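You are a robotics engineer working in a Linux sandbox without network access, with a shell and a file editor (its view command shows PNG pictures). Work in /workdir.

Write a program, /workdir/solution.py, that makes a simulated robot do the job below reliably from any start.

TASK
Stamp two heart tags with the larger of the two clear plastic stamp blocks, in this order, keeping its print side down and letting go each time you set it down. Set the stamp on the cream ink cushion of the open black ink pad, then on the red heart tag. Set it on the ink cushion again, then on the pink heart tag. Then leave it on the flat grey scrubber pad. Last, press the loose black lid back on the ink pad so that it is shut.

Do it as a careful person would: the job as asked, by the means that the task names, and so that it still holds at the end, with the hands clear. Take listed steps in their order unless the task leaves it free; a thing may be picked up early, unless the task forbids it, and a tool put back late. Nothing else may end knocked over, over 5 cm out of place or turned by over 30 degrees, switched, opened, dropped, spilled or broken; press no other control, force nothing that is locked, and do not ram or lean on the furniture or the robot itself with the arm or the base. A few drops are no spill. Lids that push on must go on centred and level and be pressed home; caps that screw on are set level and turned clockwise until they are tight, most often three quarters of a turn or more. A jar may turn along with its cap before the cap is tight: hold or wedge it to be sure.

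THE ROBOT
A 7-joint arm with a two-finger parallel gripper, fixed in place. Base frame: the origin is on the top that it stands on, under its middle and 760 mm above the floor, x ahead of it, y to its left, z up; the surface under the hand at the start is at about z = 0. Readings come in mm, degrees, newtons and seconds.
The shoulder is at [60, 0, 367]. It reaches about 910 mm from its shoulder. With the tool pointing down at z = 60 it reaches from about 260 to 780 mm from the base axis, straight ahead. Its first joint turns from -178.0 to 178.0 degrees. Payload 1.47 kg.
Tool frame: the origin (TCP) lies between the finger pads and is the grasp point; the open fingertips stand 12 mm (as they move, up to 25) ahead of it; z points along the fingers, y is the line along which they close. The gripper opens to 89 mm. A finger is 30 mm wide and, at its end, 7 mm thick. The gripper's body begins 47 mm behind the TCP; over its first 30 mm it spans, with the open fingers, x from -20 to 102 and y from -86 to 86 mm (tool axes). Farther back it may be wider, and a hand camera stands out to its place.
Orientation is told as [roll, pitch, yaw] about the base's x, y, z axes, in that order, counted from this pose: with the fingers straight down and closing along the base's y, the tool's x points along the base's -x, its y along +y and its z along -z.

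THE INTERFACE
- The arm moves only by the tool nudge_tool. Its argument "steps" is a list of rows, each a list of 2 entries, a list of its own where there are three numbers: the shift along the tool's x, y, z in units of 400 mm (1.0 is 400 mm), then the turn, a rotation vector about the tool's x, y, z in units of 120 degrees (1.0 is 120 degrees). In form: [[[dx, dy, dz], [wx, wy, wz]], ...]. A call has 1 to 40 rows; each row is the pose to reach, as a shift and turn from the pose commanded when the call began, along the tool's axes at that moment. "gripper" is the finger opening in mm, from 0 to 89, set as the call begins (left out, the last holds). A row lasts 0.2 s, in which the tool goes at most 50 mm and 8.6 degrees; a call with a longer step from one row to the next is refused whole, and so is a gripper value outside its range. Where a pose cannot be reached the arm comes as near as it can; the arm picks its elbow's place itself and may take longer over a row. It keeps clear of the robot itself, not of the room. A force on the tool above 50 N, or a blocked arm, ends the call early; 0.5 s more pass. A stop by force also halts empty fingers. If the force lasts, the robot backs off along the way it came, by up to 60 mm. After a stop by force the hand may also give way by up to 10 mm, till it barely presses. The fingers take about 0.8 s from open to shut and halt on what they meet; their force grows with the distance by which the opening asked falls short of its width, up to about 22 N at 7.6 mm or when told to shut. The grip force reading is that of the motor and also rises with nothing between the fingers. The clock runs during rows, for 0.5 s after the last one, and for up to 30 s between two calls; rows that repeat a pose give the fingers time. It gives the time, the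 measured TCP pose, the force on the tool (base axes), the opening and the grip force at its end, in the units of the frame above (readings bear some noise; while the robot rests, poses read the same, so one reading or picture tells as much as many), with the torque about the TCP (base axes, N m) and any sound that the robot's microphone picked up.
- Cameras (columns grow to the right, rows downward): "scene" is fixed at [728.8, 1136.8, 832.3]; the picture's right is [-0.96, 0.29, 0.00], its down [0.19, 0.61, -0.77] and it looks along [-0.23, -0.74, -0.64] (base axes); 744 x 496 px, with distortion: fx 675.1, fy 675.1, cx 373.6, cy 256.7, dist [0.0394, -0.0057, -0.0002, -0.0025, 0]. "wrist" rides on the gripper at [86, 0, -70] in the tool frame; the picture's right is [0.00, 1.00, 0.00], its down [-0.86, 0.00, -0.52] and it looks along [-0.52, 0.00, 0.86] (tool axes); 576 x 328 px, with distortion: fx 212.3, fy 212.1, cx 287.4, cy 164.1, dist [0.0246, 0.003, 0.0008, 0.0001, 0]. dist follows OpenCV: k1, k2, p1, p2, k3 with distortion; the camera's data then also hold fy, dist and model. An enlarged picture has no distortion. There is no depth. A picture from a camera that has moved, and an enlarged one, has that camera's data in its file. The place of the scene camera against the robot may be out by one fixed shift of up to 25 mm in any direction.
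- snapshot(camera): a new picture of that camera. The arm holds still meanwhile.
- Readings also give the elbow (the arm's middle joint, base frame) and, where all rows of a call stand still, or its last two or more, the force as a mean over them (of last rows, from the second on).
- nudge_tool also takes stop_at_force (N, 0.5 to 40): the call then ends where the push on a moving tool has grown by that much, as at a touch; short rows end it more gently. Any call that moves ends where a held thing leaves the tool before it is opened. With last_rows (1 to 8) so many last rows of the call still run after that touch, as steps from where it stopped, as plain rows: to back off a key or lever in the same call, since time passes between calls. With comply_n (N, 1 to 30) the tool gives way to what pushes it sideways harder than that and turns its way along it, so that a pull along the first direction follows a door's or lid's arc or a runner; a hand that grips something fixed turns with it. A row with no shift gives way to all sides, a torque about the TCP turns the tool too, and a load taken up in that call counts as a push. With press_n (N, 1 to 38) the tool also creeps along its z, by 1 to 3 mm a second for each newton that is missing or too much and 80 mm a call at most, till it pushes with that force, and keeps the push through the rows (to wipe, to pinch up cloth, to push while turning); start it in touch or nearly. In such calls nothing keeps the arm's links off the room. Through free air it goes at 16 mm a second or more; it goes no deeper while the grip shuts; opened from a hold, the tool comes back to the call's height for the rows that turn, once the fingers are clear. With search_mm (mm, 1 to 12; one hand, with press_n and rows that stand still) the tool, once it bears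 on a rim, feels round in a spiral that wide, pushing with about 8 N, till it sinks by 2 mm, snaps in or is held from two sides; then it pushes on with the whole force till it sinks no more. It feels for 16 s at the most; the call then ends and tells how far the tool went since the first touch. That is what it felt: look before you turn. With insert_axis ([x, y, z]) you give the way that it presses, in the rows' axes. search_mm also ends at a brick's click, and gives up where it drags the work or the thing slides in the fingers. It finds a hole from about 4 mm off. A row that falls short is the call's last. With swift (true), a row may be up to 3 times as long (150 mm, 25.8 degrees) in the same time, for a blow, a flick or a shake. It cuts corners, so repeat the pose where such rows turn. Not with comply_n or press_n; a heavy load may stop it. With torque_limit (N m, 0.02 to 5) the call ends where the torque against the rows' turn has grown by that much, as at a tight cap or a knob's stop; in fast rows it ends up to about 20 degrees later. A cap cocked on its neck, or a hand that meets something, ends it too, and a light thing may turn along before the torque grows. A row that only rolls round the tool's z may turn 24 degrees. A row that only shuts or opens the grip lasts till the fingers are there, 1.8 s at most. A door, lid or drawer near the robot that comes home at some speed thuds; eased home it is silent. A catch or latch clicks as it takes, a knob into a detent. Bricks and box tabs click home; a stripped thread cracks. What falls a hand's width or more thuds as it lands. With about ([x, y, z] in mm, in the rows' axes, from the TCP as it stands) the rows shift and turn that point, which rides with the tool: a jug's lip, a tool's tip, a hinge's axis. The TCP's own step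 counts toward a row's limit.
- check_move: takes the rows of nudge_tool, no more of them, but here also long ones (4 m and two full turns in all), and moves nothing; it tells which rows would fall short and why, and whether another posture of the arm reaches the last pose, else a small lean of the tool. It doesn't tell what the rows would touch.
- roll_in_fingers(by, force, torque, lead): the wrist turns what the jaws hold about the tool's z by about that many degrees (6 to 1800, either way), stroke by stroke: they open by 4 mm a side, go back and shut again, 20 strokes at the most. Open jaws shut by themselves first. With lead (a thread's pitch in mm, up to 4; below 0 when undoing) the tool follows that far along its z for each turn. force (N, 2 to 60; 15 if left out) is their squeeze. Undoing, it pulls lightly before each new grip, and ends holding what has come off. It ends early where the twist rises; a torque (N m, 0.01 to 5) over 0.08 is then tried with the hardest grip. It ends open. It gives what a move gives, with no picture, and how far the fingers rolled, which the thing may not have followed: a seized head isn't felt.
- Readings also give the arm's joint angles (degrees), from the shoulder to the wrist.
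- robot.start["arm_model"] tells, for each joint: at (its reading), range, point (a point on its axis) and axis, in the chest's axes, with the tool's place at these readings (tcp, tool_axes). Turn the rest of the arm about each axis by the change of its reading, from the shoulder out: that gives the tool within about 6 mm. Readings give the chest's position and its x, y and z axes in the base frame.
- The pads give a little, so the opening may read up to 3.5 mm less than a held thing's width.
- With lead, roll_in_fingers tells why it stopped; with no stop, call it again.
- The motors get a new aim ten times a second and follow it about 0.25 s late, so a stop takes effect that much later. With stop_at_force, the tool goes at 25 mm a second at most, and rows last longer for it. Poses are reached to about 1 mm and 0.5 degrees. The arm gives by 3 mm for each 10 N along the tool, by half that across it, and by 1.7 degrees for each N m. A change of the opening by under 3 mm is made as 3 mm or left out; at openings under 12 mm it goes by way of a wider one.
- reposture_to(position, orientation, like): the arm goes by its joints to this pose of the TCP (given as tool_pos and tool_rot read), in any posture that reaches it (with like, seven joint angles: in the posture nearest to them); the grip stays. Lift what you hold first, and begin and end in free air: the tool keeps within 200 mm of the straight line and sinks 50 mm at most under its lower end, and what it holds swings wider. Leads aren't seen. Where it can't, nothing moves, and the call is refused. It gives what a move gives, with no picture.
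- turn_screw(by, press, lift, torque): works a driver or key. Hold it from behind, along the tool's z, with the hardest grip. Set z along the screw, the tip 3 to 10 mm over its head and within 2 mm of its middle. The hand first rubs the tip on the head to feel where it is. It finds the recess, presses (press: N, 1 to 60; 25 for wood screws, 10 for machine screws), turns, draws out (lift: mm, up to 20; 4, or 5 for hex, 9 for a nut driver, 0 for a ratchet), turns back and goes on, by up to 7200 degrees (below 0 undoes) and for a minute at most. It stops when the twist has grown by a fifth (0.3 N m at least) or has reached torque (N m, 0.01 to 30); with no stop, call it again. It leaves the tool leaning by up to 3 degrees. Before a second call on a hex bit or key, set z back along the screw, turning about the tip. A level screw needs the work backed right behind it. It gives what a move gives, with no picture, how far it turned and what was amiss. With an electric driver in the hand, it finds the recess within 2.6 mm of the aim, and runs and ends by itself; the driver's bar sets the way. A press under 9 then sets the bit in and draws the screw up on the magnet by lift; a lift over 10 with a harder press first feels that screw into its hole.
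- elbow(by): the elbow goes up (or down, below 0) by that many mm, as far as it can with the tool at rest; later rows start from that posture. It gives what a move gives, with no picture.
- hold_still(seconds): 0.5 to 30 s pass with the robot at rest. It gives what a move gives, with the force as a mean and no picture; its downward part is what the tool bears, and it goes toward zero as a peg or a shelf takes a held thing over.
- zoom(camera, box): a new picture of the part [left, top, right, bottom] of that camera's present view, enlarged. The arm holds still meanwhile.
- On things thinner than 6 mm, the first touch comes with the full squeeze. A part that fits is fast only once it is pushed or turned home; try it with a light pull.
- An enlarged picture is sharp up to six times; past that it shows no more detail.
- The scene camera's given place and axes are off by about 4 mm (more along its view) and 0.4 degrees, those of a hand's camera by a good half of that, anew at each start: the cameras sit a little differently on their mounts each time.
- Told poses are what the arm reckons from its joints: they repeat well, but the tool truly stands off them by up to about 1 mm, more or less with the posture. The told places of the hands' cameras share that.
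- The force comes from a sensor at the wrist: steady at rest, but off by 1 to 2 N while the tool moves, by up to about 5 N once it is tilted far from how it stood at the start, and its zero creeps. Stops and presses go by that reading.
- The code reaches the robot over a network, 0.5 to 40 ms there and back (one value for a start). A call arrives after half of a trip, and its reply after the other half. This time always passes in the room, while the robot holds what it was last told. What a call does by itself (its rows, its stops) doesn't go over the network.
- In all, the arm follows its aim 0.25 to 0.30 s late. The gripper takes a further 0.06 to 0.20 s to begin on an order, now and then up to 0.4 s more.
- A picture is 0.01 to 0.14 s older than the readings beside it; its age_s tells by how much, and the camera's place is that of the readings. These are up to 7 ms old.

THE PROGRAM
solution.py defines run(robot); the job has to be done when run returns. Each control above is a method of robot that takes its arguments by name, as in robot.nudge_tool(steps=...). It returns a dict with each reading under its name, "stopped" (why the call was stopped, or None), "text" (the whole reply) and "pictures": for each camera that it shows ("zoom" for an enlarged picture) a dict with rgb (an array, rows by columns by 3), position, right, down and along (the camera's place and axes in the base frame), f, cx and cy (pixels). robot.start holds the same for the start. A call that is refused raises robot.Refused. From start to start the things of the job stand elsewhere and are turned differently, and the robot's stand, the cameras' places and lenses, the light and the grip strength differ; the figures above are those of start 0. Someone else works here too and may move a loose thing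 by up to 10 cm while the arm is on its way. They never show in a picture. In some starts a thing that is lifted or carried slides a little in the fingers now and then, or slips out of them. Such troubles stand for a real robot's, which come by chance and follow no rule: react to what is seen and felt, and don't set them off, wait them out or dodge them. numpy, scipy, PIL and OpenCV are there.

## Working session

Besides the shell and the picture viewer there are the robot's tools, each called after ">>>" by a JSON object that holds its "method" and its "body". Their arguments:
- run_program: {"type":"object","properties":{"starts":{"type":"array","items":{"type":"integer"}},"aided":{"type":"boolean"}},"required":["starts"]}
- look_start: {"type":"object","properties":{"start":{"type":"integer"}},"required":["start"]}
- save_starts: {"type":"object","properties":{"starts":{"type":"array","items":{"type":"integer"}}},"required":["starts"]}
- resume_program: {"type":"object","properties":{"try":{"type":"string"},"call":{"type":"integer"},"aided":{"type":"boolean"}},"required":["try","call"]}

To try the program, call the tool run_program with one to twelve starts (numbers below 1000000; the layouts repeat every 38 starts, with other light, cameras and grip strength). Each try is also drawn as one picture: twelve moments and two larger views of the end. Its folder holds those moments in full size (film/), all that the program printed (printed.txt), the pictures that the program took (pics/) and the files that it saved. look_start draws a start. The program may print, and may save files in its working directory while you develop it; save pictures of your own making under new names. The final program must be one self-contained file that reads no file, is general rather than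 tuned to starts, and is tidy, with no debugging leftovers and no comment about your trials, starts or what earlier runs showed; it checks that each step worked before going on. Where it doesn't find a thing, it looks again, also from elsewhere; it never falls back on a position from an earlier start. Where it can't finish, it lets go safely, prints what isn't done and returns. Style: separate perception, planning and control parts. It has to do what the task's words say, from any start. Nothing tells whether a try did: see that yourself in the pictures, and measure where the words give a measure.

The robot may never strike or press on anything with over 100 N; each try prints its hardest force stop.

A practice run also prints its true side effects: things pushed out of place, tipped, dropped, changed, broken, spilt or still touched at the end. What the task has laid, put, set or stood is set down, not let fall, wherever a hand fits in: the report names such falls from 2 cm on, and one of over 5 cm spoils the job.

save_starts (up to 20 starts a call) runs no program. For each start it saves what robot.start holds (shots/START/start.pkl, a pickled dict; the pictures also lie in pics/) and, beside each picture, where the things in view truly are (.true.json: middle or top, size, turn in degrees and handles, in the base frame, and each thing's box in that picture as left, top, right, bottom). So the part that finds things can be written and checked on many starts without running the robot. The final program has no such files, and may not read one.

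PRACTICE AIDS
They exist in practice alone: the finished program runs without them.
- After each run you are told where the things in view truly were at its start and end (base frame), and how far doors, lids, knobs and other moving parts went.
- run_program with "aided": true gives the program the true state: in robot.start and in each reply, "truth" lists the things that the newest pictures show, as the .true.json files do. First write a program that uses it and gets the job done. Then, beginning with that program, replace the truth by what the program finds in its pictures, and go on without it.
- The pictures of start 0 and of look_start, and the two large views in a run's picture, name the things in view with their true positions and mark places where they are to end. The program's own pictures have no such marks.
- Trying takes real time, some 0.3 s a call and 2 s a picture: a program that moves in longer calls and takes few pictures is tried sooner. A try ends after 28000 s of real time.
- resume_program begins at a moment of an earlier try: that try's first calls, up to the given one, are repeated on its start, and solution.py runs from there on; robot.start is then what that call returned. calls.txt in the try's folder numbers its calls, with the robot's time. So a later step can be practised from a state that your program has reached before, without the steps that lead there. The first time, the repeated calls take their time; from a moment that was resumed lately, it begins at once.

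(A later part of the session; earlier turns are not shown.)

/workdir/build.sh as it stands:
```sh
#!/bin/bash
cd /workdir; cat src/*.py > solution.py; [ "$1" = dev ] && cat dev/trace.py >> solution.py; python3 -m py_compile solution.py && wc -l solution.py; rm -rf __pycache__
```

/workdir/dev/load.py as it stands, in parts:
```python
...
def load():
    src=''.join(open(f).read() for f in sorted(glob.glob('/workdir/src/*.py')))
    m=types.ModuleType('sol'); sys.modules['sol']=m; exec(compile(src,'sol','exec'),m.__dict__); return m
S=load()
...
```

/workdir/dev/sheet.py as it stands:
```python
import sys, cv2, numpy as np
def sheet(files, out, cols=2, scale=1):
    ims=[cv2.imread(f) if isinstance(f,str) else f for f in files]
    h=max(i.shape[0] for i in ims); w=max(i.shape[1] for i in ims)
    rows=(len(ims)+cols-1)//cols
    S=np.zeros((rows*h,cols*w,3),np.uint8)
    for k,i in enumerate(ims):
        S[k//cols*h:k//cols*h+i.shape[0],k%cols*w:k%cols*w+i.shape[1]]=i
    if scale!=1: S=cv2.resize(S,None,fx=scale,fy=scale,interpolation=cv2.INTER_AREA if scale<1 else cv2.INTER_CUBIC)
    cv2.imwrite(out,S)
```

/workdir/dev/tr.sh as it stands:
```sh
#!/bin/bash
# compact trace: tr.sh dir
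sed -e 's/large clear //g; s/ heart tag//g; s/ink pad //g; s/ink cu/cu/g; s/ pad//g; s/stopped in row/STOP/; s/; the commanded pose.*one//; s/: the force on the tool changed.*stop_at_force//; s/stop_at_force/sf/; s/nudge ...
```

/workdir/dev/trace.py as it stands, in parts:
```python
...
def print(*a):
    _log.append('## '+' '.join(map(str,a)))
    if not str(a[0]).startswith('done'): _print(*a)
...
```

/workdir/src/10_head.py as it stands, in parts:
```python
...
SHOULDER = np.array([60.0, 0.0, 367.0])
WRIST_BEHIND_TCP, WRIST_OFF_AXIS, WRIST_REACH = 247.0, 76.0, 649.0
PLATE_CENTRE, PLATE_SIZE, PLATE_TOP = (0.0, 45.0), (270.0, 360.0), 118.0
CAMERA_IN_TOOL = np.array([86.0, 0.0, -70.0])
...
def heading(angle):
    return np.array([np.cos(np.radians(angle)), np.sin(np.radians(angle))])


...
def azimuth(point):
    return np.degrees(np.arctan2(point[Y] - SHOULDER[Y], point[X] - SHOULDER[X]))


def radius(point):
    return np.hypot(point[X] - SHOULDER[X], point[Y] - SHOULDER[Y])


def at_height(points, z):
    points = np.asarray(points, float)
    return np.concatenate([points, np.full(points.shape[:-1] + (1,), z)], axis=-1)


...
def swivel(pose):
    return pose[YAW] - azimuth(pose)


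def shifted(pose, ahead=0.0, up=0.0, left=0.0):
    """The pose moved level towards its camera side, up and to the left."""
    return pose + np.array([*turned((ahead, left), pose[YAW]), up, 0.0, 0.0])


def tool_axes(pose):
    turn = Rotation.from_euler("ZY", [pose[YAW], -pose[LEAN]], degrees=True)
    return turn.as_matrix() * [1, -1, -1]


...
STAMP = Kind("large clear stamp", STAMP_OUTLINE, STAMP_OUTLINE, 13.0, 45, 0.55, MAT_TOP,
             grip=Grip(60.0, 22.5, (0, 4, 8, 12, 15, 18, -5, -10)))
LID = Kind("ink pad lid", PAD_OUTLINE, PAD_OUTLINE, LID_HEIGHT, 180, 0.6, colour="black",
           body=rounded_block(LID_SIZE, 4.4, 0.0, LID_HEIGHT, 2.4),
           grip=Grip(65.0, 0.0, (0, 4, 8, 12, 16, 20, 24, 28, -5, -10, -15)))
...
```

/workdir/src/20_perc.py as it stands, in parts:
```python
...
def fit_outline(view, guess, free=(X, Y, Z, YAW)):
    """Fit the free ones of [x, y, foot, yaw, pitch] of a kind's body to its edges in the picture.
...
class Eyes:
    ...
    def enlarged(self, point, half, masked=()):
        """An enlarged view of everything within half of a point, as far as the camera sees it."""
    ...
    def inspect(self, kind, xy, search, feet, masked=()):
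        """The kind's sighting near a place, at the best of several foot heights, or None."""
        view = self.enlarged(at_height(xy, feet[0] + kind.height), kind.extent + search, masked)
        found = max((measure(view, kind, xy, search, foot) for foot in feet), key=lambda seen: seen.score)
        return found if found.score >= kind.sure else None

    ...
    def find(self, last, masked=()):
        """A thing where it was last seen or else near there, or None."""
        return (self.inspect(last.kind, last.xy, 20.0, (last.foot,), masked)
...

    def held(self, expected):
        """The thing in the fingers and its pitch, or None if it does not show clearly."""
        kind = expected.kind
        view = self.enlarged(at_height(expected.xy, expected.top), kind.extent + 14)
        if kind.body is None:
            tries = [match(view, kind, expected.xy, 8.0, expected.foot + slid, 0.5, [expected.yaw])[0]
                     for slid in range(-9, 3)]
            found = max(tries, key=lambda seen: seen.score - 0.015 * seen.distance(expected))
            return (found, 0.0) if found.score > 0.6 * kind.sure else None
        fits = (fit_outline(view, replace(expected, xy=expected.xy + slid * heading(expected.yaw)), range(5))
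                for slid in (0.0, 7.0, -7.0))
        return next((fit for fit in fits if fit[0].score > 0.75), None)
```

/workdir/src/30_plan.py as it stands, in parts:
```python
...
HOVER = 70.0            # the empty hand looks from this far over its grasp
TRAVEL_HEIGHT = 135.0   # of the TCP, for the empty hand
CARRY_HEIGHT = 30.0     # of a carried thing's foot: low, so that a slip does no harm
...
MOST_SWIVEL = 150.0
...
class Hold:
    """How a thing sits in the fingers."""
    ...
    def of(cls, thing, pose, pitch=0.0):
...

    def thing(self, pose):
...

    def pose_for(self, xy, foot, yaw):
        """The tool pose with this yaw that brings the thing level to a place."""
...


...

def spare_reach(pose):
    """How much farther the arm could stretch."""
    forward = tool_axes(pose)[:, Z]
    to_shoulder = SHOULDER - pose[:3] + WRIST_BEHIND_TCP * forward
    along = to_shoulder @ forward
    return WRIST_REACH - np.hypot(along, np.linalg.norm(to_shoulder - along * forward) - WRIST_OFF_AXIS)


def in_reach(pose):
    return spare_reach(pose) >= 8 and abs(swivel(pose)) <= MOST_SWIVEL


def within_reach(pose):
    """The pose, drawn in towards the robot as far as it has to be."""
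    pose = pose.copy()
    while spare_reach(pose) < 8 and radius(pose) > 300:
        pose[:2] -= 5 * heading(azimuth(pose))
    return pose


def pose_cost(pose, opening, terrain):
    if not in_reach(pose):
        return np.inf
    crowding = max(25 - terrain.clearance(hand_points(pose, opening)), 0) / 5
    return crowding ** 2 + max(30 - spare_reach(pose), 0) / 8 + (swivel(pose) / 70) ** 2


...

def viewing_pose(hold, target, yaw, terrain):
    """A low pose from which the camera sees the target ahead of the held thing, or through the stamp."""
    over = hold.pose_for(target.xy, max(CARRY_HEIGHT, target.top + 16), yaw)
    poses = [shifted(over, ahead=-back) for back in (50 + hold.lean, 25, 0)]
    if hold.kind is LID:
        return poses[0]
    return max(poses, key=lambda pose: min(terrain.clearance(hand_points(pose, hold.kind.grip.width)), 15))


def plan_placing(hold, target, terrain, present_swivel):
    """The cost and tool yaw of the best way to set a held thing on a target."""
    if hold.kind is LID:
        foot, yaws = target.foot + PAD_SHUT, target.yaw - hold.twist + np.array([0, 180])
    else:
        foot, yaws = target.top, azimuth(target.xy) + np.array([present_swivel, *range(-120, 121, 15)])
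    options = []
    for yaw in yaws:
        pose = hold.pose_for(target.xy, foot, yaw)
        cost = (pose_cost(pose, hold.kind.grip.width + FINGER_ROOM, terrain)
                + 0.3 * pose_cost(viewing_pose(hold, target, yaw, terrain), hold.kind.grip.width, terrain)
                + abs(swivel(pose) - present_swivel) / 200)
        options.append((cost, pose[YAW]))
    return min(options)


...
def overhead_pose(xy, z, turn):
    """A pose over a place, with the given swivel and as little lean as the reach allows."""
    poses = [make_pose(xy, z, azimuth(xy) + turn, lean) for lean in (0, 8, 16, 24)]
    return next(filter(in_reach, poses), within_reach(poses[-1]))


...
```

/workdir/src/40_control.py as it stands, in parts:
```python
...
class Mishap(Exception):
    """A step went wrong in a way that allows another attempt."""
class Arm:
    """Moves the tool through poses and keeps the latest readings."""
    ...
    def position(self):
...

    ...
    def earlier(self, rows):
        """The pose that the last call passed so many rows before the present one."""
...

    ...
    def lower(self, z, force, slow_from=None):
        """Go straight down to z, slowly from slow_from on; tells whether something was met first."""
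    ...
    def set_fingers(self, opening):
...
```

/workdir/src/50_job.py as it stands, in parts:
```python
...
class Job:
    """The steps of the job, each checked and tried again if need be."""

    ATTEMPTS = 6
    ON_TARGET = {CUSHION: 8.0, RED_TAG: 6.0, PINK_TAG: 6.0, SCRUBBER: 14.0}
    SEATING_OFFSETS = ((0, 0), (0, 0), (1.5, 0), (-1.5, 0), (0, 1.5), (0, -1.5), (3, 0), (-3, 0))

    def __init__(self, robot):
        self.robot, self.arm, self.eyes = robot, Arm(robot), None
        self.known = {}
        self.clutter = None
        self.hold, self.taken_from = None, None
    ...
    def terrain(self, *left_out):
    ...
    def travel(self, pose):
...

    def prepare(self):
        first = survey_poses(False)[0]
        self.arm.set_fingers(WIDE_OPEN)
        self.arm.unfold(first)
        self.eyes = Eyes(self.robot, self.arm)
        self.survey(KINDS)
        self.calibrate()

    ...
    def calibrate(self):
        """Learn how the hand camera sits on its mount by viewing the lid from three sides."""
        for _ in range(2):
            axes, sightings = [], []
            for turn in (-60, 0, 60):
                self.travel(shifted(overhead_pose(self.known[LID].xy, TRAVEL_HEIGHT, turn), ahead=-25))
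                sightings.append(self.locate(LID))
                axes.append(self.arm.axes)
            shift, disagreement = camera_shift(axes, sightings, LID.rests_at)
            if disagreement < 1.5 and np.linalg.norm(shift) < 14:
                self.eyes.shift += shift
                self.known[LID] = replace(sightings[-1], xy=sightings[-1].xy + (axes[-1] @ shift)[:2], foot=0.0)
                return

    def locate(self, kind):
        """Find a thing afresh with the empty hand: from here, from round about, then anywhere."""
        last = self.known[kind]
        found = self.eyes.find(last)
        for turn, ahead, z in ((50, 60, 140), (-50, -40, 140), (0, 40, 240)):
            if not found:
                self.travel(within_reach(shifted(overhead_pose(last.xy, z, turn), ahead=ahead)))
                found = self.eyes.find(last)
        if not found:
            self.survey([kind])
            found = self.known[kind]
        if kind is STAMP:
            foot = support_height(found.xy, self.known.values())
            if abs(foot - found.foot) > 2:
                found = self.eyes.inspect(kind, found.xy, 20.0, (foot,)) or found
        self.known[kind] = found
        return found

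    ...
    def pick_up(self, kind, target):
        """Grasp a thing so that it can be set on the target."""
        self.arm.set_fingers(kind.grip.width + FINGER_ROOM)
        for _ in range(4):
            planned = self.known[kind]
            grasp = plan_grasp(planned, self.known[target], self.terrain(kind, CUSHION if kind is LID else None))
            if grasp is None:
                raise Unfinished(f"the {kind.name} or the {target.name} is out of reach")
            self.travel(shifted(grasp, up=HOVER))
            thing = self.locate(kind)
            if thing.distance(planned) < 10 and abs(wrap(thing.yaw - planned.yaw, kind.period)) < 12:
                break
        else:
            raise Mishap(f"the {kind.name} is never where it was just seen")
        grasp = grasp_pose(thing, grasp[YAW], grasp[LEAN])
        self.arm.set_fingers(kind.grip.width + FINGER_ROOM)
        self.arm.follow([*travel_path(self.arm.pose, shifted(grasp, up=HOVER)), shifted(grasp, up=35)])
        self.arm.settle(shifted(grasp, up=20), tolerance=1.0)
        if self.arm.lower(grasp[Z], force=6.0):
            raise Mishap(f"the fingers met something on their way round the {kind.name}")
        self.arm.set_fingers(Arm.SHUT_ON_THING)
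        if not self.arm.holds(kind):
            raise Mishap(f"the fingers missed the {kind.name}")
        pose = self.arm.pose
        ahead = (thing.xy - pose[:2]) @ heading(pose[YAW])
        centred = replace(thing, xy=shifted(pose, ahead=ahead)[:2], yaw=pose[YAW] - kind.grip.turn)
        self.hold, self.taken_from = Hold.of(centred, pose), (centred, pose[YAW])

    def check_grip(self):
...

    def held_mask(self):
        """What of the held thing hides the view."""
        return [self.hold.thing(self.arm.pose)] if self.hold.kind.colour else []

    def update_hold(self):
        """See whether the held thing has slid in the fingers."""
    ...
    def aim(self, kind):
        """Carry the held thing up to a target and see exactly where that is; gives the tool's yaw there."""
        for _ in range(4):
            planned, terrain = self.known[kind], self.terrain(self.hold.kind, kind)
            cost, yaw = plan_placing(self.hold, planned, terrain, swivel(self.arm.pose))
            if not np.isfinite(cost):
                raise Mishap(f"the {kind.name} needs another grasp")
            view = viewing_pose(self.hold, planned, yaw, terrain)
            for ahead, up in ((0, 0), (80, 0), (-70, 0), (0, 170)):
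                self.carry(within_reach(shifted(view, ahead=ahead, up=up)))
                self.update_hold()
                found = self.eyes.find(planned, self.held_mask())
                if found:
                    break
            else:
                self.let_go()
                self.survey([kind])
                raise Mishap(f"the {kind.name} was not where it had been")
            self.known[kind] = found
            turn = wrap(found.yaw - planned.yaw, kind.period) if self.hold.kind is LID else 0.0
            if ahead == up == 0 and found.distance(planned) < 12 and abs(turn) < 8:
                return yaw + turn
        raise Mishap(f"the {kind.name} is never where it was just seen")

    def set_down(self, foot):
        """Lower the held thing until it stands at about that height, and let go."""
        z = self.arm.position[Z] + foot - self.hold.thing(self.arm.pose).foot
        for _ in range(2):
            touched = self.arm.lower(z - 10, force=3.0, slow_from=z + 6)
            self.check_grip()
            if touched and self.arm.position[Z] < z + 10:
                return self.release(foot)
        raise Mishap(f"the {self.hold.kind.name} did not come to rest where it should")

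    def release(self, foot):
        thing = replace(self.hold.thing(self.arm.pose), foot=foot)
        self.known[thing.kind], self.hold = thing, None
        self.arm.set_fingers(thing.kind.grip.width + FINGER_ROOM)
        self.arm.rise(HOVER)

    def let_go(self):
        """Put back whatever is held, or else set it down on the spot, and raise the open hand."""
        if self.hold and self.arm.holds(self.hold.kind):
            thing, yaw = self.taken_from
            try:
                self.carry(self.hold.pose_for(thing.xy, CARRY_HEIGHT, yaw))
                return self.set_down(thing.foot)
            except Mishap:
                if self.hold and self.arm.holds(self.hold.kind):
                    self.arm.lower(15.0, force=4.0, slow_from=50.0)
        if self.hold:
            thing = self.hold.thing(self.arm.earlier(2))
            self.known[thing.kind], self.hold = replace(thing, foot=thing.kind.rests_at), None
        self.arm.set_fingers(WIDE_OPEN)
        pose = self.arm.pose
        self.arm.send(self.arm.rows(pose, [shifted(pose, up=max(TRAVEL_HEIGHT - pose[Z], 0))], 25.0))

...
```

```bash
cd /workdir && grep -A16 '^39 ' runs/009_start1/trace.txt | cut -c1-400 | tail -8; grep -E '^[0-9]+ nudge' runs/009_start1/trace.txt | sed -n '5,12p' | cut -c1-150; echo; for s in 2 4 6 7 9 10 13 14 15 16 17; do echo "-- $s: $(grep -E 'camera_shift' runs/009_start$s/trace.txt | sed 's/.*->//')  held: $(grep 'held ' runs/009_start$s/trace.txt | grep -v STOP| python3 -c "
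import sys,re
o=[]
for l in sys.stdin:
    m=re.findall(r'\[([-\d.]+) ([-\d.]+) f([-\d.]+) y([-\d.]+) s([\d.]+)\]',l)
    if len(m)==2:
        a,b=[list(map(float,x)) for x in m]; o.append('%.1f,%.1f/%.2f'%(((a[0]-b[0])**2+(a[1]-b[1])**2)**.5,b[2]-a[2],b[4]))
    elif m: o.append('None')
print(' '.join(o))")"; grep -E "stop_at_force': (11|14|28)" runs/009_start$s/trace.txt | sed 's/: the force on.*one//' | cut -c1-200; done
```

```text
out of reach, approached as far as the arm ca
40 zoom
    fit_outline  ink pad lid[220.6 110.2 f0.0 y44.5 s0.79] -> (ink pad lid[218.9 111.1 f-3.5 y45.4 s0.99],0.00)
    measure  ink pad lid [214.0, 106.3] 20.00 0.00 -> ink pad lid[218.9 111.1 f-3.5 y45.4 s0.79]
41 nudge t28.9 rows13 {} -> [199.2, 99.2, 134.7] [0.5, -0.8, -151.3] F[-0.2, 0.3, 0.0] g88.7/0 J[80, -115, -93, 181, -92, 116, 52]   SHORT time_s: 28.9
tool_pos: [199.2, 99.2, 134.7]
tool_rot: [0.5, -0.8, -151.3]
wrist_force: [-0.2, 0.3, 0.0]
39 nudge t25.7 rows16 {} -> [195.2, 120.9, 141.8] [0.0, 1.1, 157.1] F[0.0, 0.1, 0.1] g88.7/0 J[83, -72, -71, 180, -72, 72, 107]   SHORT time_s: 25.7
41 nudge t28.9 rows13 {} -> [199.2, 99.2, 134.7] [0.5, -0.8, -151.3] F[-0.2, 0.3, 0.0] g88.7/0 J[80, -115, -93, 181, -92, 116, 52]   SHORT time_s: 28.
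42 nudge t29.8 rows1 {} -> [199.7, 98.9, 134.8] [0.1, -0.9, -151.3] F[0.1, 0.3, -0.2] g88.7/0 J[79, -113, -92, 181, -91, 114, 52]   
45 nudge t33.8 rows3 {} -> [529.7, 40.9, 320.1] [0.2, 25.3, -174.6] F[0.4, -0.1, 0.3] g88.7/0 J[4, -13, 0, 142, 0, 26, 0]   
70 nudge t42.6 rows10 {} -> [596.7, 250.4, 321.1] [-0.2, 24.9, -155.5] F[0.3, -0.3, 0.5] g88.7/0 J[15, 8, 9, 116, -2, 29, 2]   
74 nudge t46.1 rows11 {} -> [388.4, 390.7, 319.9] [0.0, 25.1, -130.0] F[0.5, -0.5, 0.2] g88.7/0 J[27, -6, 22, 134, 5, 26, -4]   
77 nudge t48.8 rows9 {} -> [295.3, 233.9, 319.8] [0.1, 25.2, -134.5] F[0.5, -0.3, 0.3] g88.7/0 J[33, -48, 12, 165, 16, 38, -12]   
80 nudge t54.5 rows16 {} -> [189.5, 116.7, 136.3] [0.3, -0.1, 154.4] F[-0.1, 0.1, 0.0] g88.7/0 J[85, -87, -81, 181, -81, 87, 112]   

-- 2:  ([-0.6, 2.9, -1.5],0.13)  held: 1.1,2.0/0.39 1.0,2.0/0.42 1.1,2.0/0.38 0.7,2.0/0.45 1.1,2.0/0.52 0.5,0.9/0.95
127 nudge t168.4 rows21 {'stop_at_force': 11.0} -> [466.5, 507.6, 30.1] [0.0, -0.2, -117.0] F[-0.3, -0.3, 2.0] g64.8/28 J[43, 60, 11, 75, -14, 45, -4] stopped in row 16: the force on the tool changed 
-- 4:  ([-1.1, 0.6, -5.6],0.12)  held: 1.1,2.0/0.42 0.0,0.0/0.44 0.5,2.0/0.39 0.5,1.0/0.50 0.5,2.0/0.52 0.4,1.3/1.00
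122 nudge t163.3 rows20 {'stop_at_force': 11.0} -> [504.6, 484.0, 29.3] [0.0, -0.1, 172.4] F[0.4, 0.2, 1.0] g65.3/28 J[49, 61, -3, 73, 4, 45, 52] stopped in row 17: the force on the tool changed by as
-- 6:  ([1.0, 0.3, -3.3],0.15)  held: 0.5,-6.0/0.48 1.4,2.0/0.43 1.0,-1.0/0.49 0.5,1.0/0.47 1.0,-1.0/0.49 0.5,1.2/0.99
176 nudge t226.4 rows21 {'stop_at_force': 11.0} -> [559.2, 446.2, 32.9] [0.0, 20.1, -85.4] F[0.6, 0.1, 1.1] g65.2/28 J[1, 74, 49, 81, -49, 37, -36] stopped in row 16: the force on the tool changed by 
-- 7:  ([1.7, -2.3, -0.7],0.26)  held: 1.0,2.0/0.41 0.7,1.0/0.45 0.7,2.0/0.41 0.7,1.0/0.48 1.6,2.0/0.50 0.7,1.0/1.00
125 nudge t166.7 rows21 {'stop_at_force': 11.0} -> [433.8, 429.4, 29.2] [-0.1, 0.1, 155.3] F[-0.1, -0.3, 0.6] g64.8/28 J[50, 46, -1, 102, 2, 30, 71] stopped in row 16: the force on the tool changed by
-- 9:  ([-1.1, 1.5, 2.0],0.37)  held: 0.7,1.0/0.41 0.5,-2.0/0.43 0.0,-9.0/0.38 0.0,0.0/0.40 0.7,2.0/0.42 1.1,1.0/0.49 0.7,0.0/0.50 0.4,1.0/1.00
145 nudge t209.4 rows20 {'stop_at_force': 11.0} -> [488.3, 493.1, 29.7] [-0.4, 0.1, 152.8] F[0.1, 0.1, 1.2] g64.7/28 J[54, 60, -8, 75, 10, 44, 70] stopped in row 15: the force on the tool changed by a
-- 10:  ([-1.5, 0.9, 1.4],0.21)  held: 1.1,1.0/0.49 1.1,-4.0/0.46 1.1,-2.0/0.50 1.1,0.0/0.37 1.4,-3.0/0.56 0.8,1.8/1.00
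127 nudge t167.9 rows21 {'stop_at_force': 11.0} -> [562.0, 495.9, 29.9] [-0.2, 4.5, -155.0] F[0.2, -0.2, 0.5] g65.3/28 J[47, 69, -4, 58, 3, 48, 18] stopped in row 17: the force on the tool changed by 
-- 13:  ([-1.6, -0.5, 0.7],0.18)  held: 1.4,2.0/0.41 0.5,1.0/0.44 1.1,2.0/0.42 1.1,1.0/0.50 1.6,1.0/0.52 0.9,1.0/0.96
119 nudge t166.5 rows20 {'stop_at_force': 11.0} -> [548.7, 491.7, 30.4] [0.2, 3.9, -96.3] F[0.1, -0.1, 1.1] g64.8/24 J[44, 67, 0, 62, 2, 47, -41] stopped in row 16: the force on the tool changed by as
-- 14:  ([-0.6, -1.2, -3.4],0.23)  held: 1.1,1.0/0.42 1.5,2.0/0.43 0.7,1.0/0.42 0.5,1.0/0.43 0.7,1.0/0.44 0.4,1.2/0.96
136 nudge t177.9 rows20 {'stop_at_force': 11.0} -> [526.2, 479.3, 29.1] [0.0, 0.1, -70.0] F[-0.1, -0.4, 1.0] g64.7/27 J[33, 66, 20, 67, -23, 50, -52] stopped in row 16: the force on the tool changed b
-- 15:  ([0.9, 0.4, -5.6],0.09)  held: 0.0,-5.0/0.48 0.7,2.0/0.47 1.0,-4.0/0.48 1.1,2.0/0.44 1.6,2.0/0.52 1.0,1.2/0.99
116 nudge t157.7 rows21 {'stop_at_force': 11.0} -> [518.3, 390.1, 28.0] [0.1, -0.1, -99.4] F[-1.1, -0.4, 1.5] g64.7/21 J[27, 53, 15, 91, -20, 37, -27] stopped in row 15: the force on the tool changed 
-- 16:  ([1.5, 0.2, -1.3],0.23)  held: 0.5,1.0/0.44 0.5,1.0/0.43 1.0,1.0/0.40 0.7,2.0/0.43 0.5,1.0/0.49 0.5,1.0/0.42 0.6,0.6/1.00
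120 nudge t160.5 rows21 {'stop_at_force': 11.0} -> [407.5, 352.0, 30.9] [0.1, -5.0, -110.6] F[0.7, 0.5, 0.6] g65.1/28 J[34, 39, 11, 115, -18, 30, -9] stopped in row 13: the force on the tool changed b
-- 17:  ([0.9, 1.5, -0.2],0.14)  held: 1.1,1.0/0.54 1.5,1.0/0.49 1.6,2.0/0.55 1.1,0.0/0.52 1.6,2.0/0.54 1.1,1.2/1.00
134 nudge t169.8 rows21 {'stop_at_force': 11.0} -> [648.9, 472.4, 31.9] [-0.2, 11.8, -125.8] F[0.2, 0.0, 1.5] g65.2/28 J[21, 90, 56, 36, -61, 58, -1] stopped in row 17: the force on the tool changed b
```

```bash
cd /workdir && python3 - <<'E'
import sys; sys.path.insert(0,'dev')
from load import *
st=pickle.load(open('shots/1/start.pkl','rb'))
m=st['arm_model']
print(json.dumps(m)[:1800])
import re
rows=[]
for f in glob.glob('runs/009_*/trace.txt'):
    for l in open(f):
        x=re.search(r'-> (\[.*?\]) (\[.*?\]) F.*J(\[.*?\])',l)
        if x:
            p,r,J=[np.array(eval(g)) for g in x.groups()]
            a=S.Arm(types.SimpleNamespace(start={'tool_pos':p,'tool_rot':r}))
            rows.append([S.WRIST_REACH-S.spare_reach(a.pose),S.radius(p),*a.pose,S.swivel(a.pose),*J])
rows=np.array(rows); rows=rows[np.argsort(rows[:,0])]
np.set_printoptions(precision=0)
last=-99
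for r in rows[:200]:
    if r[0]-last>6: print(r); last=r[0]
E
sed -n 1,3p runs/009_start1/calls.txt | cut -c1-300; grep -n -m3 -i 'reach' runs/009_start1/calls.txt | cut -c1-400
```

```text
{"at": [53.74, -9.13, 5.82, 143.57, 1.3, 45.54, -121.46], "range": [[-175.0, 175.0], [-116.0, 118.0], [-175.0, 175.0], [-3.0, 181.0], [-175.0, 175.0], [-95.0, 178.0], [-175.0, 175.0]], "point": [[60.0, 0.0, 0.0], [60.0, 0.0, 0.0], [32.5, -37.5, 289.3], [58.7, 7.2, 297.6], [212.9, 263.0, 113.0], [212.9, 263.0, 113.0], [252.5, 327.9, 15.9]], "axis": [[0.0, 0.0, 1.0], [-0.8063, 0.5914, 0.0], [-0.0939, -0.128, 0.9873], [-0.8614, 0.5077, -0.0161], [0.372, 0.609, -0.7006], [-0.8534, 0.5213, 0.0001], [-0.0001, -0.0001, -1.0]], "slides": [false, false, false, false, false, false, false], "tcp": [252.5, 327.9, -133.9], "tool_axes": [[-1.0, -0.0006, 0.0001], [-0.0007, 1.0, -0.0001], [-0.0001, -0.0001, -1.0]]}
[  98.  170.  197.  100.  134.   20.   -1.  -16.   81. -115.  -93.  181.  -92.  116.   62.]
[105. 180. 194. 120. 143. -23.   1. -65.  84. -72. -71. 180. -72.  73. 107.]
[138. 213. 233. 125. 135.  36.   0.   0.  24. -27.  19. 179.  19.  28. -12.]
[149. 289. 289. 176.  96.  45.  20.   7.  70.  11. -44. 176. -31. -27.  13.]
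[156. 231. 258. 119. 135.  96.   0.  65.  28. -22.   4. 176.   3.  25. -67.]
[163. 242. 256. 142.  59.  45.   4.   9.  21.  10.  19. 174.  21.  -9. -25.]
[172. 290. 290. 177.  95.  45.  12.   7. -60.  27.  74. 163. -94.  19.  58.]
[180. 241. 255. 141.  24.  45.   4.   9.  22.  24.  17. 171.  20. -19. -25.]
[187. 240. 254. 141.  94.  45.  -5.   9.  27.  -3.   9. 170.   0.  18.  -7.]
[193. 269. 250. 190. 135. -19.   0. -64.  10. -16.  41. 168.  24.  25.  48.]
[199. 289. 289. 177.  93.  45.   4.   8.  27.   1.  10. 168.   0.   5.  -8.]
[207. 273. 185. 243.  54.  49.   0. -14.  56.  12.   1. 166. -16.   0.  25.]
[214. 332. 295. 234. 320.  45.  25.   1.  33. -48.  12. 165.  16.  38. -12.]
[220. 288. 288. 176.  24.  45.   4.   8.  36.  23.  -2. 164.  -9. -11.  -1.]
[226. 288. 289. 176.  43.  45.  -0.   7.  32.  16.   0. 162. -17.   0.   5.]
[234. 289. 290. 176.  23.  45.   0.   8.  36.  22.  -2. 161. -15.  -4.   3.]
[273. 349. 238. 300. 111.  44.   0. -15.  42.   6.  16. 153.  -5.  20.  19.]
[281. 349. 239. 300.  54.  44.   0. -15.  48.  19.   7. 152. -15.   9.  26.]
[318. 394. 250. 346. 106.  76.   0.  15.  35.  14.  23. 144. -14.  22.  -3.]
[324. 395. 249. 347.  54.  76.   1.  15.  42.  24.  14. 142. -24.  14.   3.]
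[330. 471. 529.  41. 320.   5.  25.  -0.   4. -13.   0. 142.   0.  26.   0.]
[338. 464. 481. 195.  64.  34.  15.   9.  18.  27.   7. 140.  11.  -2. -21.]
[349. 465. 482. 194.  30.  34.  15.   9.  19.  34.   6. 138.  11.  -7. -21.]
[358. 429. 473. 114.  61.  -4.  -0. -20.  14.  25.   1. 136.  -1.  18.  20.]
1 3.1 s reposture_to
2 3.2 s snapshot
3 4.4 s nudge_tool
```

View /workdir/shots/1/pics/000_scene.png

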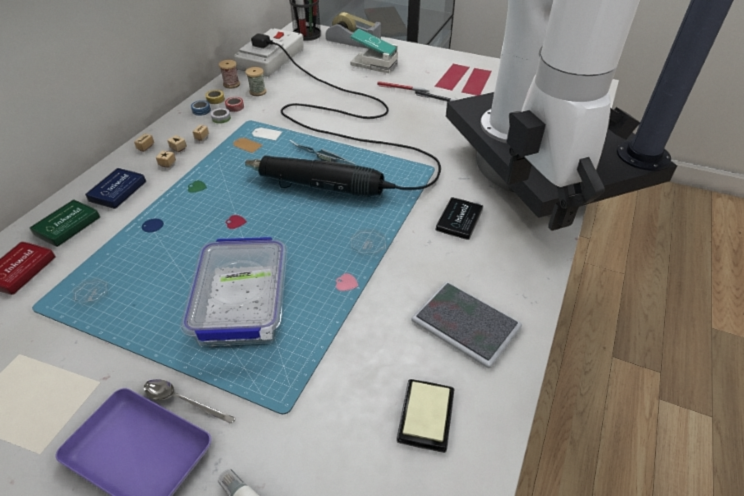

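```bash
cd /workdir && dev/tr.sh 009_start6 140 | grep -E 'STOP.*held|measure stamp|plan_grasp|##|gripper.: 50' | cut -c1-135 | head -60
```

```text
 measure stamp [576.9 45.2] 50.00 3.00 -> stamp[568.5 5.0 f3.0 y23.6 s0.41]
 measure stamp [576.9 45.2] 50.00 14.00 -> stamp[567.3 73.4 f14.0 y23.6 s0.45]
 measure stamp [576.9 -24.8] 50.00 3.00 -> stamp[568.5 5.2 f3.0 y23.6 s0.41]
 measure stamp [576.9 -24.8] 50.00 14.00 -> stamp[559.5 14.2 f14.0 y22.5 s0.41]
 measure stamp [506.9 45.2] 50.00 14.00 -> stamp[541.7 65.0 f14.0 y23.6 s0.43]
 measure stamp [646.9 45.2] 50.00 14.00 -> stamp[678.1 83.0 f14.0 y23.6 s0.46]
 measure stamp [576.9 115.2] 50.00 3.00 -> stamp[566.7 92.4 f3.0 y23.6 s0.40]
 measure stamp [576.9 115.2] 50.00 14.00 -> stamp[549.9 90.6 f14.0 y23.6 s0.46]
 measure stamp [506.9 -24.8] 50.00 3.00 -> stamp[489.5 -74.0 f3.0 y24.8 s0.40]
 measure stamp [506.9 -24.8] 50.00 14.00 -> stamp[491.9 -71.0 f14.0 y22.5 s0.44]
 measure stamp [646.9 -24.8] 50.00 14.00 -> stamp[610.3 -3.2 f14.0 y21.4 s0.43]
 measure stamp [506.9 115.2] 50.00 3.00 -> stamp[523.1 118.2 f3.0 y23.6 s0.41]
 measure stamp [506.9 115.2] 50.00 14.00 -> stamp[524.3 116.4 f14.0 y23.6 s0.46]
 measure stamp [646.9 115.2] 50.00 3.00 -> stamp[681.1 84.0 f3.0 y20.2 s0.41]
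 measure stamp [646.9 115.2] 50.00 14.00 -> stamp[678.1 83.4 f14.0 y23.6 s0.45]
 measure stamp [716.9 45.2] 50.00 14.00 -> stamp[678.5 48.8 f14.0 y21.4 s0.42]
 measure stamp [576.9 185.2] 50.00 14.00 -> stamp[584.1 176.2 f14.0 y22.5 s0.42]
 measure stamp [506.9 -94.8] 50.00 3.00 -> stamp[489.5 -74.4 f3.0 y23.6 s0.42]
 measure stamp [506.9 -94.8] 50.00 14.00 -> stamp[491.9 -70.8 f14.0 y23.6 s0.45]
 measure stamp [716.9 -24.8] 50.00 14.00 -> stamp[670.1 -11.0 f14.0 y21.4 s0.42]
 measure stamp [716.9 115.2] 50.00 3.00 -> stamp[680.9 84.0 f3.0 y21.4 s0.40]
 measure stamp [716.9 115.2] 50.00 14.00 -> stamp[678.5 83.4 f14.0 y23.6 s0.44]
 measure stamp [506.9 185.2] 50.00 3.00 -> stamp[524.3 179.2 f3.0 y35.2 s0.77]
 measure stamp [506.9 185.2] 50.00 14.00 -> stamp[525.5 175.6 f14.0 y36.4 s0.68]
## done: find the things
 plan_grasp stamp[524.3 179.2 f3.0 y35.2 s0.77] cushion[557.0 447.0 f0.0 y94.4 s0.92] -> [524.3 179.2 26.3 12.7 0.0]
 measure stamp [524.3 179.2] 20.00 3.00 -> stamp[523.7 179.2 f3.0 y35.2 s0.77]
49 t43.0 rows5 {'gripper': 50.0} -> [523.0 179.4 25.9] [-0.1 0.2 -167.3] F[0.3 0.1 0.5] g59.9/25 J[19 38 1 120 -1 21 9] 
 measure stamp [559.1 444.9] 20.00 14.27 -> stamp[559.7 445.5 f14.3 y10.9 s0.81]
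## done: set the stamp on the cushion
 plan_grasp stamp[559.7 445.5 f14.3 y10.9 s0.81] red[675.9 38.3 f3.0 y248.0 s0.91] -> [559.7 445.5 37.6 33.4 0.0]
 measure stamp [559.7 445.5] 20.00 14.27 -> stamp[559.1 444.9 f14.3 y10.9 s0.80]
64 t63.1 rows5 {'gripper': 50.0} -> [558.9 444.6 37.8] [0.0 -0.1 -146.9] F[-0.1 0.0 0.7] g59.9/25 J[37 63 5 68 -6 48 11] 
 measure stamp [675.9 37.7] 20.00 3.30 -> stamp[674.7 37.7 f3.3 y18.4 s0.71]
## done: set the stamp on the red
 plan_grasp stamp[674.7 37.7 f3.3 y18.4 s0.71] cushion[558.7 444.9 f-0.2 y94.5 s0.77] -> [674.7 37.7 26.6 -4.1 0.0]
 measure stamp [674.7 37.7] 20.00 3.30 -> stamp[675.3 38.3 f3.3 y18.4 s0.71]
79 t85.2 rows5 {'gripper': 50.0} -> [675.3 38.6 27.1] [0.0 0.2 175.7] F[0.3 0.3 1.0] g59.9/26 J[5 54 -2 88 2 37 6] 
80 t91.0 rows31 -> [488.5 377.3 55.5] [-0.1 0.1 -147.4] F[0.0 0.3 0.1] g50.0/0 J[35 43 6 102 -7 33 13] STOP 27: the held thing left the
## attempt 1: the move was stopped: STOP 27: the held thing left the tool
 plan_grasp stamp[480.7 345.0 f3.0 y8.4 s0.00] cushion[558.7 444.9 f-0.2 y94.5 s0.77] -> [480.7 345.0 26.3 30.9 0.0]
 measure stamp [480.7 345.0] 20.00 3.00 -> stamp[480.7 325.8 f3.0 y3.0 s0.76]
 plan_grasp stamp[480.7 325.8 f3.0 y3.0 s0.76] cushion[558.7 444.9 f-0.2 y94.5 s0.77] -> [480.7 325.8 26.3 25.5 0.0]
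 measure stamp [480.7 325.8] 20.00 3.00 -> stamp[481.3 325.8 f3.0 y4.1 s0.81]
91 t106.1 rows5 {'gripper': 50.0} -> [481.2 326.2 26.0] [0.2 -0.1 -153.3] F[-0.1 -0.1 0.6] g59.9/24 J[33 42 4 111 -7 26 16] 
92 t108.0 rows9 -> [515.9 418.9 53.1] [-0.1 -0.3 -149.4] F[0.2 -0.3 0.2] g50.0/0 J[37 51 6 87 -7 41 16] STOP 8: the held thing left the
## attempt 2: the move was stopped: STOP 8: the held thing left the tool
 plan_grasp stamp[493.2 389.4 f3.0 y7.8 s0.00] cushion[558.7 444.9 f-0.2 y94.5 s0.77] -> [493.2 389.4 26.3 30.3 0.0]
 measure stamp [493.2 389.4] 20.00 3.00 -> stamp[490.2 378.6 f3.0 y7.5 s0.80]
 plan_grasp stamp[490.2 378.6 f3.0 y7.5 s0.80] cushion[558.7 444.9 f-0.2 y94.5 s0.77] -> [490.2 378.6 26.3 30.0 0.0]
 measure stamp [490.2 378.6] 20.00 3.00 -> stamp[490.2 378.6 f3.0 y7.5 s0.81]
103 t123.3 rows5 {'gripper': 50.0} -> [490.5 378.7 26.7] [0.0 0.0 -150.4] F[0.1 -0.1 0.7] g59.9/25 J[36 48 5 100 -7 31 16] 
 measure stamp [559.6 445.2] 20.00 14.25 -> stamp[558.4 444.6 f14.3 y6.4 s0.81]
## done: set the stamp on the cushion
 plan_grasp stamp[558.4 444.6 f14.3 y6.4 s0.81] pink[535.2 253.1 f3.0 y229.0 s0.93] -> [558.4 444.6 37.6 28.9 0.0]
 measure stamp [558.4 444.6] 20.00 14.25 -> stamp[558.4 444.6 f14.3 y6.4 s0.81]
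118 t140.1 rows5 {'gripper': 50.0} -> [558.0 444.2 37.9] [0.3 0.0 -150.9] F[0.0 -0.2 0.8] g59.9/26 J[38 62 5 69 -7 48 16] 
 measure stamp [536.7 254.7] 20.00 3.30 -> stamp[536.1 254.7 f3.3 y37.5 s0.79]
## done: set the stamp on the pink
 plan_grasp stamp[536.1 254.7 f3.3 y37.5 s0.79] scrubber[239.1 300.2 f0.0 y71.5 s0.98] -> [536.1 254.7 26.6 15.0 0.0]
```

```bash
cd /workdir && cat > dev/sub.py <<'E'
def sub(path,old,new):
    path='/workdir/src/'+path
    s=open(path).read(); assert s.count(old)==1,(path,old,s.count(old)); open(path,'w').write(s.replace(old,new))
def between(path,a,b,new):
    path='/workdir/src/'+path
    s=open(path).read(); i=s.index(a); j=s.index(b,i) if b else len(s); open(path,'w').write(s[:i]+new+s[j:])
E
python3 - <<'E'
import sys; sys.path.insert(0,'dev')
from sub import *
sub('10_head.py','WRIST_BEHIND_TCP, WRIST_OFF_AXIS, WRIST_REACH = 247.0, 76.0, 649.0\n','WRIST_BEHIND_TCP, WRIST_OFF_AXIS = 247.0, 76.0\nWRIST_FOLDED, WRIST_STRETCHED = 137.0, 649.0    # its least and greatest distance from the shoulder\n')
between('30_plan.py','def spare_reach','def pose_cost','''def spare_reach(pose):
    """How much farther the arm could stretch or fold, whichever is less."""
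    forward = tool_axes(pose)[:, Z]
    to_shoulder = SHOULDER - pose[:3] + WRIST_BEHIND_TCP * forward
    along = to_shoulder @ forward
    distance = np.hypot(along, np.linalg.norm(to_shoulder - along * forward) - WRIST_OFF_AXIS)
    return min(WRIST_STRETCHED - distance, distance - WRIST_FOLDED)


def in_reach(pose):
    return spare_reach(pose) >= 8 and abs(swivel(pose)) <= MOST_SWIVEL


def within_reach(pose):
    """The pose, moved towards the middle of the arm's range as far as it has to be."""
    pose = pose.copy()
    while spare_reach(pose) < 8 and abs(radius(pose) - 400) > 5:
        pose[:2] += 5 * np.sign(400 - radius(pose)) * heading(azimuth(pose))
    return pose


''')
sub('30_plan.py','''    if not in_reach(pose):
        return np.inf''','''    if not (in_reach(pose) and in_reach(shifted(pose, up=HOVER))):
        return np.inf''')
between('30_plan.py','def viewing_pose','def plan_placing','''def viewing_pose(hold, target, yaw):
    """A low pose from which the camera sees the target: round the clear stamp, or else ahead of what is held."""
    over = hold.pose_for(target.xy, max(CARRY_HEIGHT, target.top + 16), yaw)
    shows_round = hold.kind is STAMP and target.kind.extent > STAMP.extent
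    return over if shows_round else shifted(over, ahead=-50 - hold.lean)


''')
sub('30_plan.py','viewing_pose(hold, target, yaw, terrain), hold','viewing_pose(hold, target, yaw), hold')
sub('30_plan.py','''for lean in (0, 8, 16, 24)]
    return next(filter(in_reach, poses), within_reach(poses[-1]))''','''for lean in (0, 8, -8, 16, -16, 24)]
    return next(filter(in_reach, poses), within_reach(poses[0]))''')
between('20_perc.py','    def held(self',None,'''    def held(self, expected):
        """The lid in the fingers and its pitch, or None if it does not show clearly."""
        view = self.enlarged(at_height(expected.xy, expected.top), expected.kind.extent + 14)
        fits = (fit_outline(view, replace(expected, xy=expected.xy + slid * heading(expected.yaw)), range(5))
                for slid in (0.0, 7.0, -7.0))
        return next((fit for fit in fits if fit[0].score > 0.75), None)


''')
sub('50_job.py','''            planned, terrain = self.known[kind], self.terrain(self.hold.kind, kind)
            cost, yaw = plan_placing(self.hold, planned, terrain, swivel(self.arm.pose))
''','''            planned = self.known[kind]
            cost, yaw = plan_placing(self.hold, planned, self.terrain(self.hold.kind, kind), swivel(self.arm.pose))
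''')
sub('50_job.py','viewing_pose(self.hold, planned, yaw, terrain)','viewing_pose(self.hold, planned, yaw)')
sub('50_job.py','self.travel(shifted(overhead_pose(self.known[LID].xy, TRAVEL_HEIGHT, turn), ahead=-25))','self.look_at(self.known[LID].xy, turn, -25, TRAVEL_HEIGHT)')
sub('50_job.py','self.travel(within_reach(shifted(overhead_pose(last.xy, z, turn), ahead=ahead)))','self.look_at(last.xy, turn, ahead, z)')
sub('50_job.py','''    def prepare(self):''','''    def look_at(self, xy, turn, ahead, z):
        self.travel(within_reach(shifted(overhead_pose(xy, z, turn), ahead=ahead)))

    def prepare(self):''')
sub('50_job.py','''        self.arm.set_fingers(Arm.SHUT_ON_THING)
''','''        seen = self.eyes.inspect(kind, thing.xy, 40.0, (thing.foot,))
        if seen and seen.distance(thing) > 6:
            self.known[kind] = seen
            raise Mishap(f"the {kind.name} has been moved")
        self.arm.set_fingers(Arm.SHUT_ON_THING)
''')
between('50_job.py','    def held_mask','    def aim','''    def look_past_hold(self, target):
        """Find a target with a thing in hand; the lid is measured too, as it may have slid."""
        if self.hold.kind is STAMP:
            return self.eyes.find(target)
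        pose = self.arm.pose
        seen = self.eyes.held(self.hold.thing(pose))
        if seen is None:
            raise Mishap("the lid does not sit right in the fingers")
        lid, pitch = seen
        self.hold = Hold.of(lid, pose, pitch if abs(pitch) > 1.5 else 0.0)
        return self.eyes.find(target, masked=[lid])

''')
sub('50_job.py','''                self.update_hold()
                found = self.eyes.find(planned, self.held_mask())
''','''                found = self.look_past_hold(planned)
''')
between('50_job.py','    def set_down','    def release','''    def set_down(self, foot):
        """Lower the held thing until it stands at about that height, and let go."""
        z = self.arm.position[Z] + foot - self.hold.thing(self.arm.pose).foot
        for _ in range(2):
            touched = self.arm.lower(z - 12, force=3.0, slow_from=z + 12)
            self.check_grip()
            if touched and self.arm.position[Z] < z + 14:
                return self.release(foot)
        raise Mishap(f"the {self.hold.kind.name} did not come to rest where it should")

''')
sub('50_job.py','self.arm.earlier(2)','self.arm.earlier(3)')
sub('50_job.py','ATTEMPTS = 6','ATTEMPTS = 8')
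E
sed -i 's/S.WRIST_REACH/S.WRIST_STRETCHED/' dev/*.py; ./build.sh dev; python3 - <<'E'
import sys; sys.path.insert(0,'/workdir/dev')
from load import *
np.set_printoptions(precision=0)
for xy in [(219,106),(200,60),(255,141),(185,243)]:
    for t in (-60,0,60):
        p=S.within_reach(S.shifted(S.overhead_pose(np.array(xy,float),135,t),ahead=-25)); print(xy,t,p,round(S.spare_reach(p)))
E
```

```text
1227 solution.py
(219, 106) -60 [200. 120. 135. -26. -16.] 10
(219, 106) 0 [215. 103. 135.  34.  -8.] 10
(219, 106) 60 [225.  83. 135.  94. -16.] 10
(200, 60) -60 [253. 107. 135. -37.   0.] 9
(200, 60) 0 [200.  60. 135.  23. -16.] 13
(200, 60) 60 [271.  66. 135.  83.   0.] 9
(255, 141) -60 [232. 151. 135. -24.   0.] 17
(255, 141) 0 [239. 129. 135.  36.   0.] 8
(255, 141) 60 [258. 116. 135.  96.   0.] 17
(185, 243) -60 [160. 242. 135.   3.   0.] 49
(185, 243) 0 [174. 221. 135.  63.   0.] 36
(185, 243) 60 [199. 222. 135. 123.   0.] 49
```

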